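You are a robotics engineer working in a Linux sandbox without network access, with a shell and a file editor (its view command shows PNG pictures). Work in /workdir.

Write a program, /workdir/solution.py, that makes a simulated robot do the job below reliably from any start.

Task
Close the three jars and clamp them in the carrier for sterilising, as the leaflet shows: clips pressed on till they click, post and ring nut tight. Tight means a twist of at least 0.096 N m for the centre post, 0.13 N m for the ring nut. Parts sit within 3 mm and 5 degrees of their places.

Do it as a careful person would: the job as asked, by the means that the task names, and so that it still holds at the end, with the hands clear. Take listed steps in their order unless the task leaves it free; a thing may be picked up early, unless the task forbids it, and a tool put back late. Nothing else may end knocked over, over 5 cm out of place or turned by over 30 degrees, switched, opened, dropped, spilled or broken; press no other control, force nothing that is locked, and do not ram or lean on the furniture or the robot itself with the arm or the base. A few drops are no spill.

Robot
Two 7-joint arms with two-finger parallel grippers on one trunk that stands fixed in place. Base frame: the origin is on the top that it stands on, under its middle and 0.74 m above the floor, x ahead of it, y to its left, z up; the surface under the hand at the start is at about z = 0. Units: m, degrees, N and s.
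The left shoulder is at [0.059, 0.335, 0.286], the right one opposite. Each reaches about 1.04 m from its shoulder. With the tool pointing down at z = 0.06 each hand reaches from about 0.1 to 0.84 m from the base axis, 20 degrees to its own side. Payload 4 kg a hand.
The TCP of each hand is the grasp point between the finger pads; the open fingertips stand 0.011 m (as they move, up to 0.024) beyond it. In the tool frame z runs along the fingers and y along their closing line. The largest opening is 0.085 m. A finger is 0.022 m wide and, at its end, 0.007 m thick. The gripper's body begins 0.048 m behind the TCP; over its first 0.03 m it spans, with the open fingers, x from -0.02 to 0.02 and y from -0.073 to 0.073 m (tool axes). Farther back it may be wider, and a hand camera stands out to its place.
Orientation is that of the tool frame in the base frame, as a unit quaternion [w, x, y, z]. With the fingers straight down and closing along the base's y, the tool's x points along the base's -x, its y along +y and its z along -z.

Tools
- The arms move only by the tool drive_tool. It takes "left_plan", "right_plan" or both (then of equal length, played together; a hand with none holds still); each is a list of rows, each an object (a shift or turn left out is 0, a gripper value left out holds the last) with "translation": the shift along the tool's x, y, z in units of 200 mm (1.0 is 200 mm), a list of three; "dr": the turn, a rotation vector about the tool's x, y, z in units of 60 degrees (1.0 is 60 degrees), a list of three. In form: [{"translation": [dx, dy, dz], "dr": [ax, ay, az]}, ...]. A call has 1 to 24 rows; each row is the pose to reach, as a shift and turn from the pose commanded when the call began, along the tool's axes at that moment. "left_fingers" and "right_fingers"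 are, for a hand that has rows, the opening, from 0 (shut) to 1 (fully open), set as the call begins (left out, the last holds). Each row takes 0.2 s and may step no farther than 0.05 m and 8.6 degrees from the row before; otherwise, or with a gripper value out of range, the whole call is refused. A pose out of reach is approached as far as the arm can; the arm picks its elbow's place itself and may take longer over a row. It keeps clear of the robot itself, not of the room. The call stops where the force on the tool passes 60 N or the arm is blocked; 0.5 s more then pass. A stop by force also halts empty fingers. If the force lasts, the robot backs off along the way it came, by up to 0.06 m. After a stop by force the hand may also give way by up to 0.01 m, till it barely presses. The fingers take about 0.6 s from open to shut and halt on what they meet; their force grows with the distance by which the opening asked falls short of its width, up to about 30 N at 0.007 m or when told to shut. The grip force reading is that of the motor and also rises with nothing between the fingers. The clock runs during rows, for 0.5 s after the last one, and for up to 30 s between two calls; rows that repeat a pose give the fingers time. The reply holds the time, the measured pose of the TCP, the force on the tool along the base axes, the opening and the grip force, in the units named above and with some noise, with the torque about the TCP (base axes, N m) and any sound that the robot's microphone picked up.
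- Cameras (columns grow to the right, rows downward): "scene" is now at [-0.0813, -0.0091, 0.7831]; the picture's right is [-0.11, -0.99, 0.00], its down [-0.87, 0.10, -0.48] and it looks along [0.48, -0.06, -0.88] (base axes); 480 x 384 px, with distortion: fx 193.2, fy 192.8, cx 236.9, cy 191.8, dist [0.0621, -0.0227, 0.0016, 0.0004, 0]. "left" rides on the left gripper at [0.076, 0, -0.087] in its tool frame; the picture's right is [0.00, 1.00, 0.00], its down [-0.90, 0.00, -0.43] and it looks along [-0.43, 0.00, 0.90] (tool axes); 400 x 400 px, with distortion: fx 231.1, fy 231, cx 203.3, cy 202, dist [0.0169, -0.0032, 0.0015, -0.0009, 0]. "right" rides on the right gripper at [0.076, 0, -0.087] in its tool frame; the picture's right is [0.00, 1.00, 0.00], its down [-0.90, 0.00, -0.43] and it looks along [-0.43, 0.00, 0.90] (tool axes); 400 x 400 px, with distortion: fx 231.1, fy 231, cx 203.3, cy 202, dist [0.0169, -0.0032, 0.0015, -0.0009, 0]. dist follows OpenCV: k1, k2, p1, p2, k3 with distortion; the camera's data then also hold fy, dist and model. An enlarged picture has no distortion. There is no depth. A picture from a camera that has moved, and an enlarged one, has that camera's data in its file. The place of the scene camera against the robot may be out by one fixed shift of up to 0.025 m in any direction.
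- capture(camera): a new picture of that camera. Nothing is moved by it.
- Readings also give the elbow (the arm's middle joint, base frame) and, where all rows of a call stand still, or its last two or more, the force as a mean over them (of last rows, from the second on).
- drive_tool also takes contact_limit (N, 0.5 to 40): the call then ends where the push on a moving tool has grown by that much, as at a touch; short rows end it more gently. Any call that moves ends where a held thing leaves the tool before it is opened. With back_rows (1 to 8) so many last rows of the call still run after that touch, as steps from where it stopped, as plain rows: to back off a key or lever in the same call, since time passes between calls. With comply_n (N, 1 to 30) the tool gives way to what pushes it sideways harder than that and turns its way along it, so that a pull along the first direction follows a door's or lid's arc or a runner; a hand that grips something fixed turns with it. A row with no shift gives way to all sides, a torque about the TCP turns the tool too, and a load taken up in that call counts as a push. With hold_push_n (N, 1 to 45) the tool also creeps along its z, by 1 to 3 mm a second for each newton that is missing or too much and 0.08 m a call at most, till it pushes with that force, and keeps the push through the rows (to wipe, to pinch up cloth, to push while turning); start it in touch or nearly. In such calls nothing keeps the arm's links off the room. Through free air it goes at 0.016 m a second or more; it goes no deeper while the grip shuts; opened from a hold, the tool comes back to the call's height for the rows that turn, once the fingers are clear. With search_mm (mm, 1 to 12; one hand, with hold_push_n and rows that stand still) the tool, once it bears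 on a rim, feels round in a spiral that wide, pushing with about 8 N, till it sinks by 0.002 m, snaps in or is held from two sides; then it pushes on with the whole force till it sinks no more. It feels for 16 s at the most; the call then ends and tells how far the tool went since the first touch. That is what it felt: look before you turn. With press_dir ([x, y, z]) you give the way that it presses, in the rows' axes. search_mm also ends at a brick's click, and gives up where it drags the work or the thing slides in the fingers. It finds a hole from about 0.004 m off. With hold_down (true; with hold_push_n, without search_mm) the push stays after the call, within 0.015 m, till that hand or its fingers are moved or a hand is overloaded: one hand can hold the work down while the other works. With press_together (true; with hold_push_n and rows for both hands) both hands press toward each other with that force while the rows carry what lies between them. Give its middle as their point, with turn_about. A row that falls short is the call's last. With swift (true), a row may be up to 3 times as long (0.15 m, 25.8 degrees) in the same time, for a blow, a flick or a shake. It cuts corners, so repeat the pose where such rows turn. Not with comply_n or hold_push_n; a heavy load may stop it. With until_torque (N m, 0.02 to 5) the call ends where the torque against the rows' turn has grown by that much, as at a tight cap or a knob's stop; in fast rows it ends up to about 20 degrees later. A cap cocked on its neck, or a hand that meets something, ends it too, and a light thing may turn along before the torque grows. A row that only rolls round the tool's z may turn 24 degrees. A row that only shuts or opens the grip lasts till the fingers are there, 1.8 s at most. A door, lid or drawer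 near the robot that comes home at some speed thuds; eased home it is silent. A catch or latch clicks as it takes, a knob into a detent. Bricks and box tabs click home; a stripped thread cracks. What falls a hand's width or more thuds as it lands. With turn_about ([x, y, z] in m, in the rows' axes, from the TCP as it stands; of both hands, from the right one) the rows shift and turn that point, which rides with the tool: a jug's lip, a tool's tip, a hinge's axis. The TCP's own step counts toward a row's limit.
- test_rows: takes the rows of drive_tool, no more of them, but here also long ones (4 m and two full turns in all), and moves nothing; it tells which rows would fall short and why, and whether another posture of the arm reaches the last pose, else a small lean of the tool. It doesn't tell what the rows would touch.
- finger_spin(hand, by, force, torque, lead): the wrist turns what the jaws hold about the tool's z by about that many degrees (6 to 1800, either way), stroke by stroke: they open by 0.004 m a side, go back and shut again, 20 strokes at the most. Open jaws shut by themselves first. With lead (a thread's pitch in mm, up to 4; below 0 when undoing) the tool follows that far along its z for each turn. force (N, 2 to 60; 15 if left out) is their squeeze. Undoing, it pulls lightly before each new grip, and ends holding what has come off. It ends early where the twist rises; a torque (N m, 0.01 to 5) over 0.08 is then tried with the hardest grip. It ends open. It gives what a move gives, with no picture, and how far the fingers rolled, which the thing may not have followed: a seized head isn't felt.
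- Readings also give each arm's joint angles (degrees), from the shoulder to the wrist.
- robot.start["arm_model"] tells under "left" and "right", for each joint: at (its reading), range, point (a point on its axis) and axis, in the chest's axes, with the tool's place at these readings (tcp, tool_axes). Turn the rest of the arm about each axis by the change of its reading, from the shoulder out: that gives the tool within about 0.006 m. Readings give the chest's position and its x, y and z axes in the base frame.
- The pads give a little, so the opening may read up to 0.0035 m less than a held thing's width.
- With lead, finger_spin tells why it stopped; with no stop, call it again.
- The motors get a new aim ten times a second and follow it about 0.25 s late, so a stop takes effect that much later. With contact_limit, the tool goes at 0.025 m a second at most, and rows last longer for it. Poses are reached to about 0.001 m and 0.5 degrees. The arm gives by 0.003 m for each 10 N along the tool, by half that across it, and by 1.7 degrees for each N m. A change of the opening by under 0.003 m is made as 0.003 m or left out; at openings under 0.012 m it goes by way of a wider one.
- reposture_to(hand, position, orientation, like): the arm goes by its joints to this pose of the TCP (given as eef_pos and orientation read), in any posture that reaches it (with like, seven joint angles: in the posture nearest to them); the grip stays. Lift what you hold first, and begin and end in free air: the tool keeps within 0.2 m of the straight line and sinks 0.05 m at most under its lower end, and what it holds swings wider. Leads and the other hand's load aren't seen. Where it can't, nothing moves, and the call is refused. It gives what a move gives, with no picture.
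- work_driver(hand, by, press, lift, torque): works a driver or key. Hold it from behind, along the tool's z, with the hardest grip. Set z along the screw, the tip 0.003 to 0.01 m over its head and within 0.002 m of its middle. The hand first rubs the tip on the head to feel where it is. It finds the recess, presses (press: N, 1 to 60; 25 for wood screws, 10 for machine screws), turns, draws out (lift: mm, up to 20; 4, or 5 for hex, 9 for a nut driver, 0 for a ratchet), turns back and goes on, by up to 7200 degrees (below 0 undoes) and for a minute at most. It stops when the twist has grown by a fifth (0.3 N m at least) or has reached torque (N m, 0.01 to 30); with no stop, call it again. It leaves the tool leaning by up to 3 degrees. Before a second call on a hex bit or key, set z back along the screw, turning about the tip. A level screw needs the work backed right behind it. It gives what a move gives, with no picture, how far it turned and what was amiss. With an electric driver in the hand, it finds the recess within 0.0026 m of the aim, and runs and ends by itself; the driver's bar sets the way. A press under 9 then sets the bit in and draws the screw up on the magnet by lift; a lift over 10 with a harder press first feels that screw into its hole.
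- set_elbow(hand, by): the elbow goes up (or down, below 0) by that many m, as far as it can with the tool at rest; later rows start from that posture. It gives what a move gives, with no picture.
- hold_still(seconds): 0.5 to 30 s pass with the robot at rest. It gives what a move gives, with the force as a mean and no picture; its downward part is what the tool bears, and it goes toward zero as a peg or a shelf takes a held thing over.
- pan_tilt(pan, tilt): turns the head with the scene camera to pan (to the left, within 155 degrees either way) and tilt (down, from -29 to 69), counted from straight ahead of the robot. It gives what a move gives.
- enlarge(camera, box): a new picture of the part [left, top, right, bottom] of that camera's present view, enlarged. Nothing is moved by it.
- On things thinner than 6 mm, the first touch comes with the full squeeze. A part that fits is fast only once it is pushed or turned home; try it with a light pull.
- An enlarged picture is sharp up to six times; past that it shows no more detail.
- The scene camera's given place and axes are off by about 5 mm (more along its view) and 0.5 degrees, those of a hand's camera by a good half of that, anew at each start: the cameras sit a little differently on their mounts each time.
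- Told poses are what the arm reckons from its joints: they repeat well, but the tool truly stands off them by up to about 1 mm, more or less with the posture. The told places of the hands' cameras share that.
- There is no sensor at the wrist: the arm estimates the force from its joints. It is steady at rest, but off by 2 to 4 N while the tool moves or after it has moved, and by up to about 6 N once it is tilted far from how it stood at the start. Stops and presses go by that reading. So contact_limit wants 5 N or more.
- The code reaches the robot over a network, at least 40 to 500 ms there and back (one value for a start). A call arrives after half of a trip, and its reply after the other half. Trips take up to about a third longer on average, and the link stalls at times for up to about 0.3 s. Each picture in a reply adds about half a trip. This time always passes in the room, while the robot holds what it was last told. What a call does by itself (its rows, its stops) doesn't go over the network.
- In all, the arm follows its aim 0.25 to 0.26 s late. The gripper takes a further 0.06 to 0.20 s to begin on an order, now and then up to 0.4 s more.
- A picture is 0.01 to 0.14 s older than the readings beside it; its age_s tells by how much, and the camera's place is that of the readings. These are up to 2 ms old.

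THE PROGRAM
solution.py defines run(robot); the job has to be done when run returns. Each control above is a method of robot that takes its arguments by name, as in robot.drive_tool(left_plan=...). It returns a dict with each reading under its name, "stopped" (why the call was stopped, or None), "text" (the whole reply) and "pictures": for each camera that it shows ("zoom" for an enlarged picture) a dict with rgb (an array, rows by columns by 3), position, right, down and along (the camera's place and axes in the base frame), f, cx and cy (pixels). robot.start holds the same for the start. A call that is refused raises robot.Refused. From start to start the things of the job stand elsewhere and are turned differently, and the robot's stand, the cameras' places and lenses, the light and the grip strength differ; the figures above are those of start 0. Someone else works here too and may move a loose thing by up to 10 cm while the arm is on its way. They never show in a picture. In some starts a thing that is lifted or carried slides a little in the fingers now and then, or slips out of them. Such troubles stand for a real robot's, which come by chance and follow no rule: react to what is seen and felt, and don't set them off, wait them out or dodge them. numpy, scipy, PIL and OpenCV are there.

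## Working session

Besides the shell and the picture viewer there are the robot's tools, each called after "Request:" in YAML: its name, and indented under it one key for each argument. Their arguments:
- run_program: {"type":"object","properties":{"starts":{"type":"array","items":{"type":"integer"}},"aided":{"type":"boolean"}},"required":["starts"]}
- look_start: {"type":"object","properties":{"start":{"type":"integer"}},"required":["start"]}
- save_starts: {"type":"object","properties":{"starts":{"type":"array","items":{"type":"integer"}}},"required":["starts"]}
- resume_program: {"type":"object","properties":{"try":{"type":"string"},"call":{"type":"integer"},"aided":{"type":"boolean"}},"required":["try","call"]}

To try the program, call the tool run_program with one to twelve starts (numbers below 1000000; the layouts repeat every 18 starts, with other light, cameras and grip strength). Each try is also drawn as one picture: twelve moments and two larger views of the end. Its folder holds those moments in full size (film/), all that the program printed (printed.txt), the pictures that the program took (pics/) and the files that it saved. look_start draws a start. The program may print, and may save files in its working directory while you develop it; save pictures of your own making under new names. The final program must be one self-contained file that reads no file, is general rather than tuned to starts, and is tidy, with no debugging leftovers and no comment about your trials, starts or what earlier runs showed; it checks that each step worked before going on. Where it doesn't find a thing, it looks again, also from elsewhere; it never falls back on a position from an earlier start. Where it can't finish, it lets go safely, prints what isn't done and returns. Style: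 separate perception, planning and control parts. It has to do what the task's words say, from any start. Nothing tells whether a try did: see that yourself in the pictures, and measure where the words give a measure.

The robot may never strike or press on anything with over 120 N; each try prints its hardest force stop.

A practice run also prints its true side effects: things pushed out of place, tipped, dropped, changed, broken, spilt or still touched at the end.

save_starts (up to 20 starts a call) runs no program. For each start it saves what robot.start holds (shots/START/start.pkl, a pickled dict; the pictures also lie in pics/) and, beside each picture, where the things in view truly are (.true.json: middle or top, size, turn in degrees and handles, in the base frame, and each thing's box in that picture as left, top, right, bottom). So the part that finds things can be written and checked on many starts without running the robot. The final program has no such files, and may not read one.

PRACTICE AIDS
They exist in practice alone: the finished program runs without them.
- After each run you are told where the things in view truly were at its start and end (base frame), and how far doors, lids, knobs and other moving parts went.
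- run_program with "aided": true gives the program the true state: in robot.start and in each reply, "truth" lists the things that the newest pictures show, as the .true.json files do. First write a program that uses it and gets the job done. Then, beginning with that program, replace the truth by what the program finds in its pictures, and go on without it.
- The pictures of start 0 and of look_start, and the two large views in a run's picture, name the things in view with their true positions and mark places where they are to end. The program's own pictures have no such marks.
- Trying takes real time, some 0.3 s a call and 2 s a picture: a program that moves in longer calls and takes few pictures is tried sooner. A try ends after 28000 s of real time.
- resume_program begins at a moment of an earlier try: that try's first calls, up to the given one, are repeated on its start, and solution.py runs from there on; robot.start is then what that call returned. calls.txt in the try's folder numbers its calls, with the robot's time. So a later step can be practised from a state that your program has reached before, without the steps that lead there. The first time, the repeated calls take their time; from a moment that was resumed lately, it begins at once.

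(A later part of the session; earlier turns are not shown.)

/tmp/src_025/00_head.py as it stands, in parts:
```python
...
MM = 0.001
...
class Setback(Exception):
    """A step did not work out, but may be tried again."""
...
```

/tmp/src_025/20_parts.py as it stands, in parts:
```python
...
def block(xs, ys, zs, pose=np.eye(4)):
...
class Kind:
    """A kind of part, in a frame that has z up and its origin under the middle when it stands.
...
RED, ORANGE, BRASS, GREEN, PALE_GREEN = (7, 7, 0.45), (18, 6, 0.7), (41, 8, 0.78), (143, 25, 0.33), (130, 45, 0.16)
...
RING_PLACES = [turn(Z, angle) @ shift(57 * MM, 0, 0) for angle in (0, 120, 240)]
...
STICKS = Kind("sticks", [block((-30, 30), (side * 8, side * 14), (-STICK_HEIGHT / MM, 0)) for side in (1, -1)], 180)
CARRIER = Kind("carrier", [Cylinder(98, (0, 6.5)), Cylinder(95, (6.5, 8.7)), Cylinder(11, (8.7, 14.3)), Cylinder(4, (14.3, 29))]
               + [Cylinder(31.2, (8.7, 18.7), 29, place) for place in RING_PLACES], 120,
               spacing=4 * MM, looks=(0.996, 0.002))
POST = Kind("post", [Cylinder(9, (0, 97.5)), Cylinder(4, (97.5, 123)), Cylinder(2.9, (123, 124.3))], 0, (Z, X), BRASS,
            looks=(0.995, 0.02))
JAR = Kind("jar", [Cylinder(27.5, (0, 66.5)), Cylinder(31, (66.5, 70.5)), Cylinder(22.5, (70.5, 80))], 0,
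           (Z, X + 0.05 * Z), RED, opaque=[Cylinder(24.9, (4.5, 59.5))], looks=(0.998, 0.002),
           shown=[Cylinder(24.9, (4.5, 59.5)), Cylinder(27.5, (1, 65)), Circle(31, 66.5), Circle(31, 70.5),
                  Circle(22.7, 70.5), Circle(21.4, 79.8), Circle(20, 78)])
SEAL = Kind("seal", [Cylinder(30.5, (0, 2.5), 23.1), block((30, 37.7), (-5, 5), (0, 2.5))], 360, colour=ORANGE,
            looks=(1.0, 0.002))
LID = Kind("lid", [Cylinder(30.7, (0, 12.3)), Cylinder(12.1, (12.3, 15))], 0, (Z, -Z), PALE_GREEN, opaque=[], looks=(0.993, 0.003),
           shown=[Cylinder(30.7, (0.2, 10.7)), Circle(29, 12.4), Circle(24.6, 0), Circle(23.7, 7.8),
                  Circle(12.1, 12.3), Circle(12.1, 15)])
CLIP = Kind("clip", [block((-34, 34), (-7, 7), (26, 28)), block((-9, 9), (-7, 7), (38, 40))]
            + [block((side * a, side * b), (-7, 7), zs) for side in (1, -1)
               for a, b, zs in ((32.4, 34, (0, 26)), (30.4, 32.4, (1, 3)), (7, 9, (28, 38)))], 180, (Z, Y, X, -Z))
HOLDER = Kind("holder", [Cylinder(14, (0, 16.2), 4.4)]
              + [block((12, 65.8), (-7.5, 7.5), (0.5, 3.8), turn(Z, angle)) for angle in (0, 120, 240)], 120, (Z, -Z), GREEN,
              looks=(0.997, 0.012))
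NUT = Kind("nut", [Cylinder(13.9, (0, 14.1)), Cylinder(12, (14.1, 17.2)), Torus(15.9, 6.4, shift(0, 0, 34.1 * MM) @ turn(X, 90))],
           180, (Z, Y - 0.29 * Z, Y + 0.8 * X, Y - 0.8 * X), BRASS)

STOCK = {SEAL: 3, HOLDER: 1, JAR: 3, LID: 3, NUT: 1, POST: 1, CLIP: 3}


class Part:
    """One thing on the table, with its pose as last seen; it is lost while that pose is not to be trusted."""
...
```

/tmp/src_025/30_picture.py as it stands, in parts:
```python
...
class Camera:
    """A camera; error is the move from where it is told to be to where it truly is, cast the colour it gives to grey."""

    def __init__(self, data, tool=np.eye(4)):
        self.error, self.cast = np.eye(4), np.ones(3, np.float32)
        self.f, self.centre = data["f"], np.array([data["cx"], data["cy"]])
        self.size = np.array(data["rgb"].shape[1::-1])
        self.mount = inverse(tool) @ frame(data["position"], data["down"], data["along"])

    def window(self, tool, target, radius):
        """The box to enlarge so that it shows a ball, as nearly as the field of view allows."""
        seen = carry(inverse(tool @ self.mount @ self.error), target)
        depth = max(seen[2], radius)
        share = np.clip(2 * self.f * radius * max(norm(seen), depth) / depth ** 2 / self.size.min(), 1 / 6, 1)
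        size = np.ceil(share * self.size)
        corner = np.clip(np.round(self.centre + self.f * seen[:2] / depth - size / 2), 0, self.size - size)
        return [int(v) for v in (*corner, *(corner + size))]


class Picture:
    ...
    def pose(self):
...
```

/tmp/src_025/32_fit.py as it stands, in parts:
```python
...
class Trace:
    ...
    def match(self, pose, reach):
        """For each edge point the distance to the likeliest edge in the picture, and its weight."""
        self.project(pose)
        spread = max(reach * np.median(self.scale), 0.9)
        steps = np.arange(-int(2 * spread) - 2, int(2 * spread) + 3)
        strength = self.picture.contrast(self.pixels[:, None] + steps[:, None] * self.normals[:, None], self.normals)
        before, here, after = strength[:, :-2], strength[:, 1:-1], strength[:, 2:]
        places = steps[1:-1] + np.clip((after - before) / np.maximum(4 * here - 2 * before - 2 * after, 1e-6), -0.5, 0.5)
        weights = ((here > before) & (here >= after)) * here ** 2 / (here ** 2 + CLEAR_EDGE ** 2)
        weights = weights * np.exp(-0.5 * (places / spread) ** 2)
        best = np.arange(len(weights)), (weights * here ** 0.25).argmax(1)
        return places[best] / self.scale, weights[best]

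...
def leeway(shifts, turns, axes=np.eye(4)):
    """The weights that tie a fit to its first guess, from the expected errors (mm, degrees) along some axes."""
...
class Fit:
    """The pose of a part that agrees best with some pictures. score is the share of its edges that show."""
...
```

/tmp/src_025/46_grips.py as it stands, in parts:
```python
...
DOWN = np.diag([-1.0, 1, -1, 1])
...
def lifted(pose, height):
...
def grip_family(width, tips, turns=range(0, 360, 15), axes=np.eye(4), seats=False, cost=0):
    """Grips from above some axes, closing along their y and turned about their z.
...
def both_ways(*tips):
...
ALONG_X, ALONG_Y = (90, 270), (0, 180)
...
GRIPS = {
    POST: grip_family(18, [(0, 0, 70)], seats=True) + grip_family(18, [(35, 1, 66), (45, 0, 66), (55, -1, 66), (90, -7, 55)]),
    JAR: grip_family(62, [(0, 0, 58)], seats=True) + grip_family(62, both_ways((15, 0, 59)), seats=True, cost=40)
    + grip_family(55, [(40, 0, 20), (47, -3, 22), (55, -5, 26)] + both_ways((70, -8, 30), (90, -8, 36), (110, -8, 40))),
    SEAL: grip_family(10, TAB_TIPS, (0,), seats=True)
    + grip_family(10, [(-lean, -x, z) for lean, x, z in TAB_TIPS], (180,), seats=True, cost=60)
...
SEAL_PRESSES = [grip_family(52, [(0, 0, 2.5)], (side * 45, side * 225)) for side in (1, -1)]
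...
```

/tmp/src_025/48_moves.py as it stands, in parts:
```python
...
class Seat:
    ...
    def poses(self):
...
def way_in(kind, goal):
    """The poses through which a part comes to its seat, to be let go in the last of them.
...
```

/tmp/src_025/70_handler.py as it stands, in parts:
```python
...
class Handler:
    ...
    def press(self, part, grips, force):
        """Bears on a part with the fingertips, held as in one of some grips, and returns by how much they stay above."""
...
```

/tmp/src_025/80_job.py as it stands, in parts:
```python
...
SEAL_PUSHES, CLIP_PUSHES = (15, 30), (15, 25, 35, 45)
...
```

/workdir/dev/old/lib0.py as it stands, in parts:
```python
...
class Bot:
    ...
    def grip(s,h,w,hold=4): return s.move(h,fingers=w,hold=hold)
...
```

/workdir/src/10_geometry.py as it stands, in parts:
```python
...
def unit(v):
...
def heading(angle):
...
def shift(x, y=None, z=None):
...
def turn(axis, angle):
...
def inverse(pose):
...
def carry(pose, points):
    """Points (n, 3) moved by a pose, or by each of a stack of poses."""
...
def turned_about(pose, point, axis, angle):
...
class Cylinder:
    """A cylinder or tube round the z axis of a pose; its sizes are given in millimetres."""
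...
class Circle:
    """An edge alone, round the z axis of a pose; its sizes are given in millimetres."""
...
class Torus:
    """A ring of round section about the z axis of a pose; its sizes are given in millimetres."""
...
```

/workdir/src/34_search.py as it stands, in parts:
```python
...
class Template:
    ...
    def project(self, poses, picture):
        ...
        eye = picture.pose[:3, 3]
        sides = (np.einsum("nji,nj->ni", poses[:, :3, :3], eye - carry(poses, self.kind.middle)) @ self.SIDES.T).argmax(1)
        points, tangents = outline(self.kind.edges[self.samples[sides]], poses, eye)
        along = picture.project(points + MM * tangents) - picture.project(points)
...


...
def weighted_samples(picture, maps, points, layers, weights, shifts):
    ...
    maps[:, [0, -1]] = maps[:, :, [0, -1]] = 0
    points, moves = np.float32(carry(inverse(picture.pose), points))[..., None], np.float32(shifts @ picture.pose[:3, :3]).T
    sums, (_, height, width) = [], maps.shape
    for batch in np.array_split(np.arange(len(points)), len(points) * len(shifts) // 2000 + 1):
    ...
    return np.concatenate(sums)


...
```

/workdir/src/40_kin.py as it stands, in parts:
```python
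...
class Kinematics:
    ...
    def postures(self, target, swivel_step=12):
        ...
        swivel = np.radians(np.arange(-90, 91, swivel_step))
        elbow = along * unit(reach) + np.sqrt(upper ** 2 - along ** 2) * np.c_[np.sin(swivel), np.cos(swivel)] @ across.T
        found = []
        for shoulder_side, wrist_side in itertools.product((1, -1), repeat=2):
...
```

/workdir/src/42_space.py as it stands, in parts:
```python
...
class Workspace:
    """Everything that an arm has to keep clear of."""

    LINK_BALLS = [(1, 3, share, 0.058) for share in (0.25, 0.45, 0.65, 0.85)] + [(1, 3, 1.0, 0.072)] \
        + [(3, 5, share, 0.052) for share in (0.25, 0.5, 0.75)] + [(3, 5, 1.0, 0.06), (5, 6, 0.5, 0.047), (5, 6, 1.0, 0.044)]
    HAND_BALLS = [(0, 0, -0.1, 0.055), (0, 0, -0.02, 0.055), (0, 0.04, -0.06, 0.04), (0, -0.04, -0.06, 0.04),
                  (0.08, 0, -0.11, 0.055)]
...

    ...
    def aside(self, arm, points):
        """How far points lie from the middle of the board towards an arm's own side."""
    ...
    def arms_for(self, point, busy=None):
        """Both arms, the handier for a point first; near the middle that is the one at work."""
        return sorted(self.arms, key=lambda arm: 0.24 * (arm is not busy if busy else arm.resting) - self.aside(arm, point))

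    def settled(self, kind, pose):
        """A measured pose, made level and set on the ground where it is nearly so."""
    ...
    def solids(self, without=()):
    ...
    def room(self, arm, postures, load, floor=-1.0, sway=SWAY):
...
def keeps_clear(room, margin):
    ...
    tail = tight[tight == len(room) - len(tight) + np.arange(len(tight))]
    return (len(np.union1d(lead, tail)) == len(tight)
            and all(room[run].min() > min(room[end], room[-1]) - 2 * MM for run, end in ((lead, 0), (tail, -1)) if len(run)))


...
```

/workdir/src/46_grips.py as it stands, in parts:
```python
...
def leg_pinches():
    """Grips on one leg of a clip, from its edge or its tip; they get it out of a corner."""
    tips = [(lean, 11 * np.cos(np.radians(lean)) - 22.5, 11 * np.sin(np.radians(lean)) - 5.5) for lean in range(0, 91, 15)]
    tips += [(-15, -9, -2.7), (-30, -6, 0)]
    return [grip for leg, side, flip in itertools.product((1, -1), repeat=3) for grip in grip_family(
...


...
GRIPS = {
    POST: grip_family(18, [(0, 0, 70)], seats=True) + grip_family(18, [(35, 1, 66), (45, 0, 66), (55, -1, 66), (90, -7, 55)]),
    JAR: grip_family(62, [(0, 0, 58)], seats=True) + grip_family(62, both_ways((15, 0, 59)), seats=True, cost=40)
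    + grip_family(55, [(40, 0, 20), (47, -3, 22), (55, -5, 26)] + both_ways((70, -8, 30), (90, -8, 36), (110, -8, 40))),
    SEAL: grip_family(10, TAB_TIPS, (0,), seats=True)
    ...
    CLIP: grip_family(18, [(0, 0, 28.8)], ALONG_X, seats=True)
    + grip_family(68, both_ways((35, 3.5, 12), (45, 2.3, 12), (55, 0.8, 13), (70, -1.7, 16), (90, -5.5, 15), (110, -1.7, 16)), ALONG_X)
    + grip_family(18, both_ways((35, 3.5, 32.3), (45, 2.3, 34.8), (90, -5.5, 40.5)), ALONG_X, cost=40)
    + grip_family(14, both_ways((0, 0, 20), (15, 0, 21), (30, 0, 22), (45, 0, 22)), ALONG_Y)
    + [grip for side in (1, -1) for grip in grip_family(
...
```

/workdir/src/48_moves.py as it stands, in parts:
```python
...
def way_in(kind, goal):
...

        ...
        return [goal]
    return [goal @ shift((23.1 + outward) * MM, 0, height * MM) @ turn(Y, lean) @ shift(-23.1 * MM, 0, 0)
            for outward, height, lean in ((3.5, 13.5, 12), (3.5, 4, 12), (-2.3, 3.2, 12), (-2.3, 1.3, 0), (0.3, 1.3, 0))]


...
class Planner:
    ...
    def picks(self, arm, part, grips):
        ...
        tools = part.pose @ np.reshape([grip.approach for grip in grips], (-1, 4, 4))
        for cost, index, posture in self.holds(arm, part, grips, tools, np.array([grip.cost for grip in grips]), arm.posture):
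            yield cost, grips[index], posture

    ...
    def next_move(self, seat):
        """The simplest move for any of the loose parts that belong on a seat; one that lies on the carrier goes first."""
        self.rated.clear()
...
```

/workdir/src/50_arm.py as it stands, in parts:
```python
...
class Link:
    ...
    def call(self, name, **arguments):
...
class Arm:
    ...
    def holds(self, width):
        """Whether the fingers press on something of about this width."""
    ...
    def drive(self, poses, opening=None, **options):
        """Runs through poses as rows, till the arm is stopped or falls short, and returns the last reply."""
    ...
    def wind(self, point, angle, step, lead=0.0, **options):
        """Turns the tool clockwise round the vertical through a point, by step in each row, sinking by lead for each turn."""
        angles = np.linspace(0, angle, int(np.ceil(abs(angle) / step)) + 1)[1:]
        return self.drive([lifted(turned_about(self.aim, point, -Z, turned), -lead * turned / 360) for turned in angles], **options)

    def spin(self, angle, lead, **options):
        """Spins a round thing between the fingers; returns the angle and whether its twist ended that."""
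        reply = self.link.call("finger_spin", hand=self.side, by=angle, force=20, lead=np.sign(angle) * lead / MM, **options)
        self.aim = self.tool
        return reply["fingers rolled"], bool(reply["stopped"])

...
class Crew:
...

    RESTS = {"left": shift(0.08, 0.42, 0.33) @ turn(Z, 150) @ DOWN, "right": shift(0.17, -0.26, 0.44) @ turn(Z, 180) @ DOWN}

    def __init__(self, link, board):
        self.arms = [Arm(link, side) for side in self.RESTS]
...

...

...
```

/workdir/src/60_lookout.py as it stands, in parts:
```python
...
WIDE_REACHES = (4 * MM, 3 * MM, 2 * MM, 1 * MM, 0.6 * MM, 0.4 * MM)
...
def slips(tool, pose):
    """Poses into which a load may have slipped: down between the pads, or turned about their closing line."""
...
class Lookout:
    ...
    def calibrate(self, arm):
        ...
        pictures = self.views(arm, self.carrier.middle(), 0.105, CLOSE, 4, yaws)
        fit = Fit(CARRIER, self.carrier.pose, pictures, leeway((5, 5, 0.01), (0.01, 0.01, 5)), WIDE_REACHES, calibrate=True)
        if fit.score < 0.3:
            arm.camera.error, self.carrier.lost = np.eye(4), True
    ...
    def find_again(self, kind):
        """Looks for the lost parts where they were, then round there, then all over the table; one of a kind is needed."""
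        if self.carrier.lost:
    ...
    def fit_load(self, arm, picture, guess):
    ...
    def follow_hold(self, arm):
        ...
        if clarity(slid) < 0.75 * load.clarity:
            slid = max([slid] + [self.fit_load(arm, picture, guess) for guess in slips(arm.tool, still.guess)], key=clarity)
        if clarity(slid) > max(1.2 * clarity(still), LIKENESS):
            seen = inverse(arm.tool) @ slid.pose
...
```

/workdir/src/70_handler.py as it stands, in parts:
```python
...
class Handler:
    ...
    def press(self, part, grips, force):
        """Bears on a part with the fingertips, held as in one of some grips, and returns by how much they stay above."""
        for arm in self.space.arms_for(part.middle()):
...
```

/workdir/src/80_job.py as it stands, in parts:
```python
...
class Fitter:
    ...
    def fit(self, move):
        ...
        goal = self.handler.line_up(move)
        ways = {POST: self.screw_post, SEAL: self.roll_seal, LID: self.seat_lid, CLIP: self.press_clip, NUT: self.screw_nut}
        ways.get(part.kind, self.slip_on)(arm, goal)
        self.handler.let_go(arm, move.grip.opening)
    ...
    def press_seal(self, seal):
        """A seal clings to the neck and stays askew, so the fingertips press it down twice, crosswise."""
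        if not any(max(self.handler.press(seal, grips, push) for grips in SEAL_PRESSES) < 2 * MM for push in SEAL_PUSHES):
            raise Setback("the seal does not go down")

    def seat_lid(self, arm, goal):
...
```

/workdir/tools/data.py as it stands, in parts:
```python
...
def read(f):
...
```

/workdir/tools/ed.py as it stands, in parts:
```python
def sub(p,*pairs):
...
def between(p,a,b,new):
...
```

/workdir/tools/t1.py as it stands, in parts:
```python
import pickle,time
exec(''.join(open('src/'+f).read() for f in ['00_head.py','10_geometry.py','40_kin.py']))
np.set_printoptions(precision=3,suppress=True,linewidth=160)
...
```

```bash
cd /workdir && cp -r src /tmp/src_pre_tidy && cd tools && python3 - <<'EOF'
from ed import *
S='../src/'
between(S+'20_parts.py','CARRIER = Kind(','STOCK = ','''CARRIER = Kind("carrier", [Cylinder(98, (0, 6.5)), Cylinder(95, (6.5, 8.7)), Cylinder(11, (8.7, 14.3)),
                           Cylinder(4, (14.3, 29)), *(Cylinder(31.2, (8.7, 18.7), 29, ring) for ring in RING_PLACES)],
               120, spacing=4 * MM, looks=(0.996, 0.002))
POST = Kind("post", [Cylinder(9, (0, 97.5)), Cylinder(4, (97.5, 123)), Cylinder(2.9, (123, 124.3))],
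            0, (Z, X), BRASS, looks=(0.995, 0.02))
JAR = Kind("jar", [Cylinder(27.5, (0, 66.5)), Cylinder(31, (66.5, 70.5)), Cylinder(22.5, (70.5, 80))],
           0, (Z, X + 0.05 * Z), RED, opaque=[Cylinder(24.9, (4.5, 59.5))], looks=(0.998, 0.002),
           shown=[Cylinder(24.9, (4.5, 59.5)), Cylinder(27.5, (1, 65)), Circle(31, 66.5), Circle(31, 70.5),
                  Circle(22.7, 70.5), Circle(21.4, 79.8), Circle(20, 78)])
SEAL = Kind("seal", [Cylinder(30.5, (0, 2.5), 23.1), block((30, 37.7), (-5, 5), (0, 2.5))],
            360, colour=ORANGE, looks=(1.0, 0.002))
LID = Kind("lid", [Cylinder(30.7, (0, 12.3)), Cylinder(12.1, (12.3, 15))],
           0, (Z, -Z), PALE_GREEN, opaque=[], looks=(0.993, 0.003),
           shown=[Cylinder(30.7, (0.2, 10.7)), Circle(29, 12.4), Circle(24.6, 0), Circle(23.7, 7.8),
                  Circle(12.1, 12.3), Circle(12.1, 15)])
CLIP = Kind("clip", [block((-34, 34), (-7, 7), (26, 28)), block((-9, 9), (-7, 7), (38, 40)),
                     *(block((side * a, side * b), (-7, 7), zs) for side in (1, -1)
                       for a, b, zs in ((32.4, 34, (0, 26)), (30.4, 32.4, (1, 3)), (7, 9, (28, 38))))],
            180, (Z, Y, X, -Z))
HOLDER = Kind("holder", [Cylinder(14, (0, 16.2), 4.4),
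                         *(block((12, 65.8), (-7.5, 7.5), (0.5, 3.8), turn(Z, angle)) for angle in (0, 120, 240))],
              120, (Z, -Z), GREEN, looks=(0.997, 0.012))
NUT = Kind("nut", [Cylinder(13.9, (0, 14.1)), Cylinder(12, (14.1, 17.2)),
                   Torus(15.9, 6.4, shift(0, 0, 34.1 * MM) @ turn(X, 90))],
           180, (Z, Y - 0.29 * Z, Y + 0.8 * X, Y - 0.8 * X), BRASS)

''')
sub(S+'30_picture.py','"""A camera; error is the move from where it is told to be to where it truly is, cast the colour it gives to grey."""','"""A camera; error is the move from its told place to its true one, cast the colour that it gives to grey."""')
sub(S+'32_fit.py','''        places = steps[1:-1] + np.clip((after - before) / np.maximum(4 * here - 2 * before - 2 * after, 1e-6), -0.5, 0.5)
''','''        sharpness = np.maximum(4 * here - 2 * before - 2 * after, 1e-6)
        places = steps[1:-1] + np.clip((after - before) / sharpness, -0.5, 0.5)
''')
sub(S+'34_search.py','''        sides = (np.einsum("nji,nj->ni", poses[:, :3, :3], eye - carry(poses, self.kind.middle)) @ self.SIDES.T).argmax(1)
''','''        towards = np.einsum("nji,nj->ni", poses[:, :3, :3], eye - carry(poses, self.kind.middle))
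        sides = (towards @ self.SIDES.T).argmax(1)
''','''    points, moves = np.float32(carry(inverse(picture.pose), points))[..., None], np.float32(shifts @ picture.pose[:3, :3]).T
''','''    points = np.float32(carry(inverse(picture.pose), points))[..., None]
    moves = np.float32(shifts @ picture.pose[:3, :3]).T
''')
sub(S+'40_kin.py','''        elbow = along * unit(reach) + np.sqrt(upper ** 2 - along ** 2) * np.c_[np.sin(swivel), np.cos(swivel)] @ across.T
''','''        outward = np.c_[np.sin(swivel), np.cos(swivel)] @ across.T
        elbow = along * unit(reach) + np.sqrt(upper ** 2 - along ** 2) * outward
''')
sub(S+'42_space.py','''    LINK_BALLS = [(1, 3, share, 0.058) for share in (0.25, 0.45, 0.65, 0.85)] + [(1, 3, 1.0, 0.072)] \\
        + [(3, 5, share, 0.052) for share in (0.25, 0.5, 0.75)] + [(3, 5, 1.0, 0.06), (5, 6, 0.5, 0.047), (5, 6, 1.0, 0.044)]
''','''    LINK_BALLS = [*((1, 3, share, 0.058) for share in (0.25, 0.45, 0.65, 0.85)), (1, 3, 1.0, 0.072),
                  *((3, 5, share, 0.052) for share in (0.25, 0.5, 0.75)), (3, 5, 1.0, 0.06),
                  (5, 6, 0.5, 0.047), (5, 6, 1.0, 0.044)]
''','''    """Everything that an arm has to keep clear of."""
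''','''    """Everything that an arm has to keep clear of.

    Balls cover the arm: a link's lies a share of the way from one joint to another, the hand's at an x, y and z.
    """
''','''        return sorted(self.arms, key=lambda arm: 0.24 * (arm is not busy if busy else arm.resting) - self.aside(arm, point))
''','''        return sorted(self.arms,
                      key=lambda arm: 0.24 * (arm is not busy if busy else arm.resting) - self.aside(arm, point))
''','''    return (len(np.union1d(lead, tail)) == len(tight)
            and all(room[run].min() > min(room[end], room[-1]) - 2 * MM for run, end in ((lead, 0), (tail, -1)) if len(run)))
''','''    return len(np.union1d(lead, tail)) == len(tight) and all(
        room[run].min() > min(room[end], room[-1]) - 2 * MM for run, end in ((lead, 0), (tail, -1)) if len(run))
''')
sub(S+'46_grips.py','''    tips = [(lean, 11 * np.cos(np.radians(lean)) - 22.5, 11 * np.sin(np.radians(lean)) - 5.5) for lean in range(0, 91, 15)]
''','''    tips = [(lean, *(11 * heading(lean)[:2] - (22.5, 5.5))) for lean in range(0, 91, 15)]
''','''    POST: grip_family(18, [(0, 0, 70)], seats=True) + grip_family(18, [(35, 1, 66), (45, 0, 66), (55, -1, 66), (90, -7, 55)]),
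''','''    POST: grip_family(18, [(0, 0, 70)], seats=True)
    + grip_family(18, [(35, 1, 66), (45, 0, 66), (55, -1, 66), (90, -7, 55)]),
''','''    + grip_family(68, both_ways((35, 3.5, 12), (45, 2.3, 12), (55, 0.8, 13), (70, -1.7, 16), (90, -5.5, 15), (110, -1.7, 16)), ALONG_X)
''','''    + grip_family(68, both_ways((35, 3.5, 12), (45, 2.3, 12), (55, 0.8, 13), (70, -1.7, 16), (90, -5.5, 15),
                                (110, -1.7, 16)), ALONG_X)
''')
sub(S+'48_moves.py','''    return [goal @ shift((23.1 + outward) * MM, 0, height * MM) @ turn(Y, lean) @ shift(-23.1 * MM, 0, 0)
            for outward, height, lean in ((3.5, 13.5, 12), (3.5, 4, 12), (-2.3, 3.2, 12), (-2.3, 1.3, 0), (0.3, 1.3, 0))]
''','''    inner_edge = shift(SEAL.solids[0].bore * X)
    steps = (3.5, 13.5, 12), (3.5, 4, 12), (-2.3, 3.2, 12), (-2.3, 1.3, 0), (0.3, 1.3, 0)
    return [goal @ inner_edge @ shift(outward * MM, 0, height * MM) @ turn(Y, lean) @ inverse(inner_edge)
            for outward, height, lean in steps]
''','''        for cost, index, posture in self.holds(arm, part, grips, tools, np.array([grip.cost for grip in grips]), arm.posture):
''','''        costs = np.array([grip.cost for grip in grips])
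        for cost, index, posture in self.holds(arm, part, grips, tools, costs, arm.posture):
''','"""The simplest move for any of the loose parts that belong on a seat; one that lies on the carrier goes first."""','"""The simplest move for any of the loose parts that belong on a seat; one on the carrier goes first."""')
sub(S+'50_arm.py','"""Turns the tool clockwise round the vertical through a point, by step in each row, sinking by lead for each turn."""','"""Turns the tool clockwise round the vertical through a point, by step a row, sinking by lead a turn."""',
'''        return self.drive([lifted(turned_about(self.aim, point, -Z, turned), -lead * turned / 360) for turned in angles], **options)
''','''        poses = [lifted(turned_about(self.aim, point, -Z, turned), -lead * turned / 360) for turned in angles]
        return self.drive(poses, **options)
''','''        reply = self.link.call("finger_spin", hand=self.side, by=angle, force=20, lead=np.sign(angle) * lead / MM, **options)
''','''        reply = self.link.call("finger_spin", hand=self.side, by=angle, force=20, lead=np.sign(angle) * lead / MM,
                               **options)
''','''    RESTS = {"left": shift(0.08, 0.42, 0.33) @ turn(Z, 150) @ DOWN, "right": shift(0.17, -0.26, 0.44) @ turn(Z, 180) @ DOWN}
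''','''    RESTS = {"left": shift(0.08, 0.42, 0.33) @ turn(Z, 150) @ DOWN,
             "right": shift(0.17, -0.26, 0.44) @ turn(Z, 180) @ DOWN}
''')
sub(S+'60_lookout.py','''        fit = Fit(CARRIER, self.carrier.pose, pictures, leeway((5, 5, 0.01), (0.01, 0.01, 5)), WIDE_REACHES, calibrate=True)
''','''        ties = leeway((5, 5, 0.01), (0.01, 0.01, 5))
        fit = Fit(CARRIER, self.carrier.pose, pictures, ties, WIDE_REACHES, calibrate=True)
''','"""Looks for the lost parts where they were, then round there, then all over the table; one of a kind is needed."""','"""Looks for the lost parts where they were, round there, then all over the table; one of a kind is needed."""',
'''            slid = max([slid] + [self.fit_load(arm, picture, guess) for guess in slips(arm.tool, still.guess)], key=clarity)
''','''            others = [self.fit_load(arm, picture, guess) for guess in slips(arm.tool, still.guess)]
            slid = max(slid, *others, key=clarity)
''')
sub(S+'70_handler.py','"""Bears on a part with the fingertips, held as in one of some grips, and returns by how much they stay above."""','"""Bears on a part with the fingertips, set as in one of some grips; returns by how much they stay above."""')
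sub(S+'80_job.py','''        ways = {POST: self.screw_post, SEAL: self.roll_seal, LID: self.seat_lid, CLIP: self.press_clip, NUT: self.screw_nut}
''','''        ways = {POST: self.screw_post, JAR: self.slip_on, SEAL: self.roll_seal, LID: self.seat_lid,
                CLIP: self.press_clip, HOLDER: self.slip_on, NUT: self.screw_nut}
''','ways.get(part.kind, self.slip_on)(arm, goal)','ways[part.kind](arm, goal)','''        if not any(max(self.handler.press(seal, grips, push) for grips in SEAL_PRESSES) < 2 * MM for push in SEAL_PUSHES):
            raise Setback("the seal does not go down")
''','''        for push in SEAL_PUSHES:
            if max(self.handler.press(seal, grips, push) for grips in SEAL_PRESSES) < 2 * MM:
                return
        raise Setback("the seal does not go down")
''')
EOF
cd /workdir; awk 'length>120{print FILENAME":"FNR": "$0}' src/*.py; ./build.sh; cd tools; python3 lint.py; cat > /tmp/same.py <<'EOF'
import glob,types,numpy as np
def load(d):
    m=types.ModuleType('m'); exec(''.join(open(f).read() for f in sorted(glob.glob(d+'/*.py'))),m.__dict__); return m
a,b=load('/tmp/src_pre_tidy'),load('/workdir/src')
for n in 'CARRIER POST JAR SEAL LID CLIP HOLDER NUT'.split():
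    A,B=getattr(a,n),getattr(b,n); assert np.allclose(A.edges,B.edges) and np.allclose(A.surface,B.surface) and A.period==B.period and A.colour==B.colour and np.allclose(A.rests,B.rests) and A.doubt==B.doubt,n
    if n!='CARRIER': assert all(np.allclose(g.pose,h.pose) for g,h in zip(a.GRIPS[A],b.GRIPS[B])) and len(a.GRIPS[A])==len(b.GRIPS[B])
assert np.allclose(a.way_in(a.SEAL,a.turn(a.Z,20)),b.way_in(b.SEAL,a.turn(a.Z,20))); assert a.Workspace.LINK_BALLS==b.Workspace.LINK_BALLS
print('same')
EOF
python3 /tmp/same.py; cat plancheck.py; nproc; free -g | head -2
```

```text
unused ['slanted']
unknown attributes ['Refused', 'start', 'vertices']
unread attributes ['SWAY']
lines 2630 longest 120 over 120: 0
same
"""Plans the moves for the parts as the pictures of run 013 show them, with a kinematic mock."""
import sys,time,pickle,os; sys.path.insert(0,'/workdir/tools')
from data import *
import mock
G=source('89'); globals().update({k:v for k,v in G.items() if not k.startswith('__')})
K={k.name:k for k in (POST,JAR,SEAL,LID,CLIP,HOLDER,NUT)}
HOOK=None
def parts_of(run):
    f=run+'/poses.pkl'
    if not os.path.exists(f):
        J=calibrated(G,run); out=[]
        for (tag,c),es in groups(J).items():
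            fit=best_fit(K[tag],np.r_[c[:2],0.012 if tag=='seal' else 0.007],[e['pic'] for e in es])
            if clarity(fit)>PROOF: out.append((tag,fit.pose))
        pickle.dump((J['board'],out),open(f,'wb'))
    return pickle.load(open(f,'rb'))
def pp(pose): return '(%.0f,%.0f,%.0f|y%.0f t%.0f)'%(*(pose[:3,3]*1e3),bearing(pose[:3,0]),angle_between(pose[:3,2],Z))
LAST=[]
_go=Arm.go
def go(self,*legs,**k): LAST[:]=[self.side,legs,k]; return _go(self,*legs,**k)
Arm.go=go
def simulate(start,board,poses,verbose=False):
    m=mock.Mock(start,G); crew=Crew(Link(m),board); sp=crew.space
    carrier=Part(CARRIER,board@CARRIER_ON_BOARD); carrier.fitted=True
    sp.parts=[carrier]+[Part(K[n],p) for n,p in poses]+[Part(STICKS,p) for n,p in poses if n=='seal']
    pl=Planner(sp); crew.send_to_rest(crew.arms[1])
    for seat in assembly(carrier):
        if os.environ.get('FROM') and list(K).index(seat.kind.name)<list(K).index(os.environ['FROM']):
            sp.parts=[p for p in sp.parts if p is not (sp.loose(seat.kind) or [None])[0]]
            seat.part=Part(seat.kind,seat.poses()[0]); seat.part.fitted=True; sp.parts.append(seat.part); continue
        for _ in range(5):
            t=time.time(); t0=m.t; s=''
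            try:
                mv=pl.next_move(seat); t1=time.time(); arm=crew.call_on(mv.arm); part=mv.part; tool=part.pose@mv.grip.approach
                s=f'{arm.side[0]} {part.kind.name} {pp(inverse(board)@part.pose)} w{mv.grip.width*1e3:.0f}/{gap(mv.grip.pose,mv.grip.approach)[1]:.0f} room {pl.grip_room(part,mv.grip,tool)*1e3:.1f} pitch {pitch(tool):.0f}->{pitch(mv.goals[0]@mv.grip.pose):.0f} {"SEAT" if mv.seat else "DOWN"} {pp(inverse(board)@mv.goals[0])} cost {mv.cost:.0f}'
                arm.set_opening(mv.grip.opening); legs=mv.way; arm.go(*legs); arm.move(backed_off(tool)); arm.move(tool); part.held=True; arm.load=Load(mv.grip.width,part,inverse(mv.grip.pose)); arm.move(lifted(tool,0.025))
                for i,goal in enumerate(mv.goals[:5]):
                    tool=goal@mv.grip.pose; h=seat.rise+0.016 if mv.seat else 0.02; way=(way_in(part.kind,goal) if mv.seat else [goal])@mv.grip.pose
                    try: arm.go(lifted(tool,h),*way,backed_off(way[-1])); break
                    except Unreachable: s+=' (retry)'
                else: raise Setback('no way with load '+s)
                arm.move(tool); part.held=False; arm.set_opening(mv.grip.opening); arm.move(backed_off(tool))
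                part.pose=goal if mv.seat else come_to_rest(part.kind,goal)
                if verbose or not mv.seat or 'retry' in s or m.t-t0>25: print('  ',s,'cpu %.1f+%.1f sim %.0f'%(t1-t,time.time()-t1,m.t-t0))
            except Setback as e:
                print('   FAIL',seat.kind.name,e,s); 
                pickle.dump(dict(start=start,board=board,q=m.q,parts=[(p.kind.name,p.pose,p.held,p.lost,p.fitted) for p in sp.parts],arms=[(a.resting,a.rest_posture,a.load.opening,a.load.hold,a.load.part and sp.parts.index(a.load.part)) for a in crew.arms],last=LAST[:]),open(f'/tmp/fail_{start}_{seat.kind.name}.pkl','wb'))
                if seat.kind is not LID: return
                seat.part=Part(seat.kind,seat.poses()[0]); break
            if mv.seat: part.fitted,seat.part=True,part; break
    print(start,'sim %.0f'%m.t)
if __name__=='__main__':
    for run in RUNS:
        s=int(run.split('start')[1])
        if len(sys.argv)>1 and str(s) not in sys.argv[1:]: continue
        board,poses=parts_of(run); simulate(s%18,board,poses,len(sys.argv)==2)
2
               total        used        free      shared  buff/cache   available
Mem:               3           0           3           0           0           3
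```

```bash
cd /workdir/tools && export OMP_NUM_THREADS=1 && (FROM=clip timeout 560 python3 plancheck.py 18 19 20 21 > /tmp/pcA.txt 2>&1 &  FROM=clip timeout 560 python3 plancheck.py 23 24 25 26 > /tmp/pcB.txt 2>&1; wait); cut -c1-170 /tmp/pcA.txt /tmp/pcB.txt
```

```text
   r clip (-153,-311,18|y121 t90) w68/0 room 4.8 pitch 45->45 DOWN (0,-270,10|y-30 t0) cost 268 cpu 3.5+0.9 sim 27
   r clip (68,-261,17|y82 t89) w14/0 room 3.6 pitch 1->0 DOWN (-20,-188,17|y84 t90) cost 492 cpu 18.6+0.2 sim 13
   r clip (-20,-188,17|y84 t90) w68/0 room 3.5 pitch 45->45 DOWN (0,-270,10|y-30 t0) cost 277 cpu 3.2+0.4 sim 21
   r clip (-72,-267,17|y-70 t89) w68/0 room 3.1 pitch 21->20 DOWN (8,-208,17|y-156 t90) cost 571 cpu 23.2+0.2 sim 15
   r clip (8,-208,17|y-156 t90) w68/0 room 3.5 pitch 45->45 DOWN (0,-270,10|y-60 t0) cost 423 cpu 2.5+1.6 sim 31
   r nut (-180,48,15|y88 t91) w28/0 room 7.0 pitch 19->53 DOWN (5,-261,15|y-30 t22) cost 368 cpu 6.6+0.5 sim 15
0 sim 216
   r clip (60,-353,18|y165 t91) w68/0 room 4.5 pitch 46->45 DOWN (0,190,10|y90 t0) cost 588 cpu 3.4+1.8 sim 37
   l clip (0,190,10|y90 t0) w18/0 room 30.0 pitch 0->0 SEAT (68,49,82|y90 t0) cost 121 cpu 0.2+0.7 sim 25
   r clip (-34,-232,18|y14 t89) w14/0 room 4.5 pitch 28->28 DOWN (-20,-268,17|y84 t90) cost 523 cpu 15.4+0.3 sim 19
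   r clip (-20,-268,17|y84 t90) w68/0 room 3.5 pitch 45->45 DOWN (0,-270,10|y-30 t0) cost 277 cpu 2.9+1.1 sim 22
   r clip (-102,-320,17|y4 t89) w4/0 room 3.4 pitch 46->46 DOWN (-120,152,17|y84 t89) cost 990 cpu 15.6+2.1 sim 26
   l clip (-120,152,17|y84 t90) w68/0 room 3.5 pitch 35->55 DOWN (-100,150,10|y-30 t0) cost 271 cpu 3.2+1.6 sim 30
   l nut (-107,9,28|y151 t106) w28/0 room 5.9 pitch 20->19 DOWN (110,167,27|y-156 t106) cost 716 cpu 9.7+0.5 sim 16
   l nut (110,167,27|y-156 t106) w28/0 room 8.6 pitch 31->53 DOWN (-91,155,15|y-60 t22) cost 379 cpu 8.4+0.4 sim 20
1 sim 264
   r clip (-53,-261,17|y-172 t90) w68/0 room 3.6 pitch 45->45 DOWN (0,-270,10|y0 t0) cost 307 cpu 2.8+1.0 sim 33
   r clip (99,-349,17|y84 t91) w4/33 room 6.2 pitch 17->0 DOWN (-16,-178,17|y54 t90) cost 852 cpu 36.0+0.2 sim 13
   r clip (-16,-178,17|y54 t90) w68/0 room 3.5 pitch 35->55 DOWN (0,-270,10|y0 t0) cost 356 cpu 2.5+1.2 sim 23
   r clip (-135,-351,25|y-108 t117) w4/33 room 9.2 pitch 27->45 DOWN (2,-250,17|y-6 t90) cost 888 cpu 31.7+0.2 sim 14
   r clip (2,-250,17|y-6 t90) w14/0 room 3.4 pitch 28->28 DOWN (-20,-268,17|y84 t90) cost 540 cpu 22.9+0.2 sim 14
   r clip (-20,-268,17|y84 t90) w68/0 room 3.5 pitch 45->45 DOWN (0,-270,10|y-30 t0) cost 273 cpu 2.6+1.0 sim 22
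   r nut (-125,130,27|y38 t106) w28/0 room 13.1 pitch 1->1 DOWN (-21,-175,27|y54 t106) cost 418 cpu 10.5+0.4 sim 14
   r nut (-21,-175,27|y54 t106) w28/0 room 8.6 pitch 31->53 DOWN (-5,-261,15|y30 t22) cost 399 cpu 5.6+1.2 sim 33
   r nut (0,-270,10|y30 t0) w6/0 room 21.0 pitch 0->0 SEAT (40,0,139|y135 t0) cost 115 cpu 0.6+1.0 sim 26
2 sim 267
   r clip (68,-302,18|y-36 t89) w68/0 room 4.4 pitch 21->20 DOWN (8,-208,17|y-156 t90) cost 550 cpu 32.4+0.3 sim 20
   r clip (8,-208,17|y-156 t90) w68/0 room 3.5 pitch 45->45 DOWN (0,-270,10|y-60 t0) cost 386 cpu 3.2+0.5 sim 24
   r clip (-91,-278,17|y-88 t88) w4/0 room 3.0 pitch 17->15 DOWN (8,-208,17|y-156 t90) cost 736 cpu 42.0+0.5 sim 18
   r clip (8,-208,17|y-156 t90) w68/0 room 3.5 pitch 45->45 DOWN (0,-270,10|y-60 t0) cost 385 cpu 3.0+0.6 sim 25
   r clip (-53,-342,28|y-38 t118) w4/0 room 12.3 pitch 34->34 DOWN (-98,168,37|y1 t118) cost 1015 cpu 20.7+0.4 sim 19
   l clip (-99,170,17|y-2 t90) w68/0 room 3.5 pitch 35->55 DOWN (-115,100,10|y-30 t0) cost 264 cpu 2.9+1.5 sim 23
   l nut (-141,33,30|y-90 t121) w28/0 room 12.9 pitch 16->1 DOWN (-92,110,27|y-66 t106) cost 383 cpu 9.7+0.2 sim 11
   l nut (-92,110,27|y-66 t106) w28/0 room 5.1 pitch 33->53 DOWN (-110,109,15|y-30 t22) cost 460 cpu 3.4+0.3 sim 17
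3 sim 262
   r clip (45,-307,18|y-39 t89) w68/0 room 3.8 pitch 1->0 DOWN (34,-178,17|y54 t90) cost 647 cpu 26.3+1.1 sim 26
   r clip (34,-178,17|y54 t90) w68/0 room 3.5 pitch 35->55 DOWN (50,-270,10|y-30 t0) cost 341 cpu 2.3+0.5 sim 23
   r clip (-71,-342,20|y-14 t108) w4/0 room 6.7 pitch 43->43 DOWN (-69,152,29|y86 t108) cost 941 cpu 8.6+3.0 sim 22
   l clip (-70,152,17|y85 t90) w68/0 room 3.5 pitch 35->55 DOWN (-115,100,10|y-60 t0) cost 291 cpu 2.2+0.9 sim 28
   FAIL clip no clip can be reached 
   r clip (-47,-296,17|y93 t89) w68/0 room 3.5 pitch 44->45 DOWN (50,190,10|y120 t0) cost 667 cpu 4.0+2.1 sim 40
   l clip (50,190,10|y120 t0) w18/0 room 30.0 pitch 0->0 SEAT (68,49,82|y90 t0) cost 112 cpu 0.2+0.8 sim 26
   r clip (36,-355,16|y-90 t90) w14/0 room 3.8 pitch 20->20 DOWN (8,-288,22|y-156 t90) cost 482 cpu 12.5+0.4 sim 22
   r clip (8,-288,17|y-156 t90) w68/0 room 3.5 pitch 45->45 DOWN (0,-270,10|y-30 t0) cost 334 cpu 2.3+1.1 sim 27
   l clip (-128,-322,17|y-126 t88) w14/0 room 3.6 pitch 29->28 DOWN (-2,170,17|y174 t90) cost 556 cpu 12.2+1.9 sim 25
   l clip (-2,170,17|y174 t90) w68/0 room 3.5 pitch 45->45 DOWN (0,190,10|y-90 t0) cost 283 cpu 3.1+0.3 sim 16
   l nut (-114,9,10|y90 t0) w6/0 room 6.3 pitch 25->25 DOWN (0,190,10|y60 t0) cost 169 cpu 1.4+0.3 sim 13
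6 sim 236
   r clip (-0,-290,10|y90 t1) w18/0 room 22.1 pitch 35->35 DOWN (50,-190,10|y60 t0) cost 121 cpu 2.7+0.3 sim 18
   r clip (67,-305,17|y-169 t90) w68/0 room 3.2 pitch 45->45 DOWN (50,-270,10|y-30 t0) cost 292 cpu 2.6+1.0 sim 29
   r clip (-50,-342,25|y-32 t116) w4/0 room 11.0 pitch 35->35 DOWN (-68,152,35|y89 t116) cost 1040 cpu 16.7+2.7 sim 31
   l clip (-70,151,17|y87 t90) w68/0 room 3.5 pitch 35->55 DOWN (0,190,10|y-60 t0) cost 297 cpu 2.4+1.2 sim 32
   l nut (-174,121,13|y69 t91) w28/0 room 2.9 pitch 19->53 DOWN (-106,105,15|y-60 t22) cost 504 cpu 3.0+0.8 sim 23
7 sim 224
   r clip (100,-355,18|y165 t90) w18/0 room 4.6 pitch 0->0 DOWN (8,-208,17|y-156 t90) cost 621 cpu 19.4+0.3 sim 20
   r clip (8,-208,17|y-156 t90) w18/0 room 3.5 pitch 45->45 DOWN (0,-190,10|y-60 t0) cost 401 cpu 3.1+2.4 sim 45
   r clip (-25,-298,18|y19 t89) w4/0 room 4.1 pitch 1->0 DOWN (-16,-178,17|y54 t90) cost 681 cpu 13.7+0.3 sim 16
   r clip (-62,-372,18|y-176 t91) w68/0 room 4.7 pitch 56->35 DOWN (50,-270,10|y-30 t0) cost 289 cpu 3.5+4.4 sim 41
   r clip (-16,-178,17|y54 t90) w68/0 room 3.5 pitch 35->55 DOWN (0,-270,10|y30 t0) cost 383 cpu 2.2+1.4 sim 33
   r nut (-170,50,14|y152 t89) w28/0 room 2.7 pitch 24->53 DOWN (5,-261,15|y-30 t22) cost 515 cpu 3.1+1.4 sim 22
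8 sim 270
```

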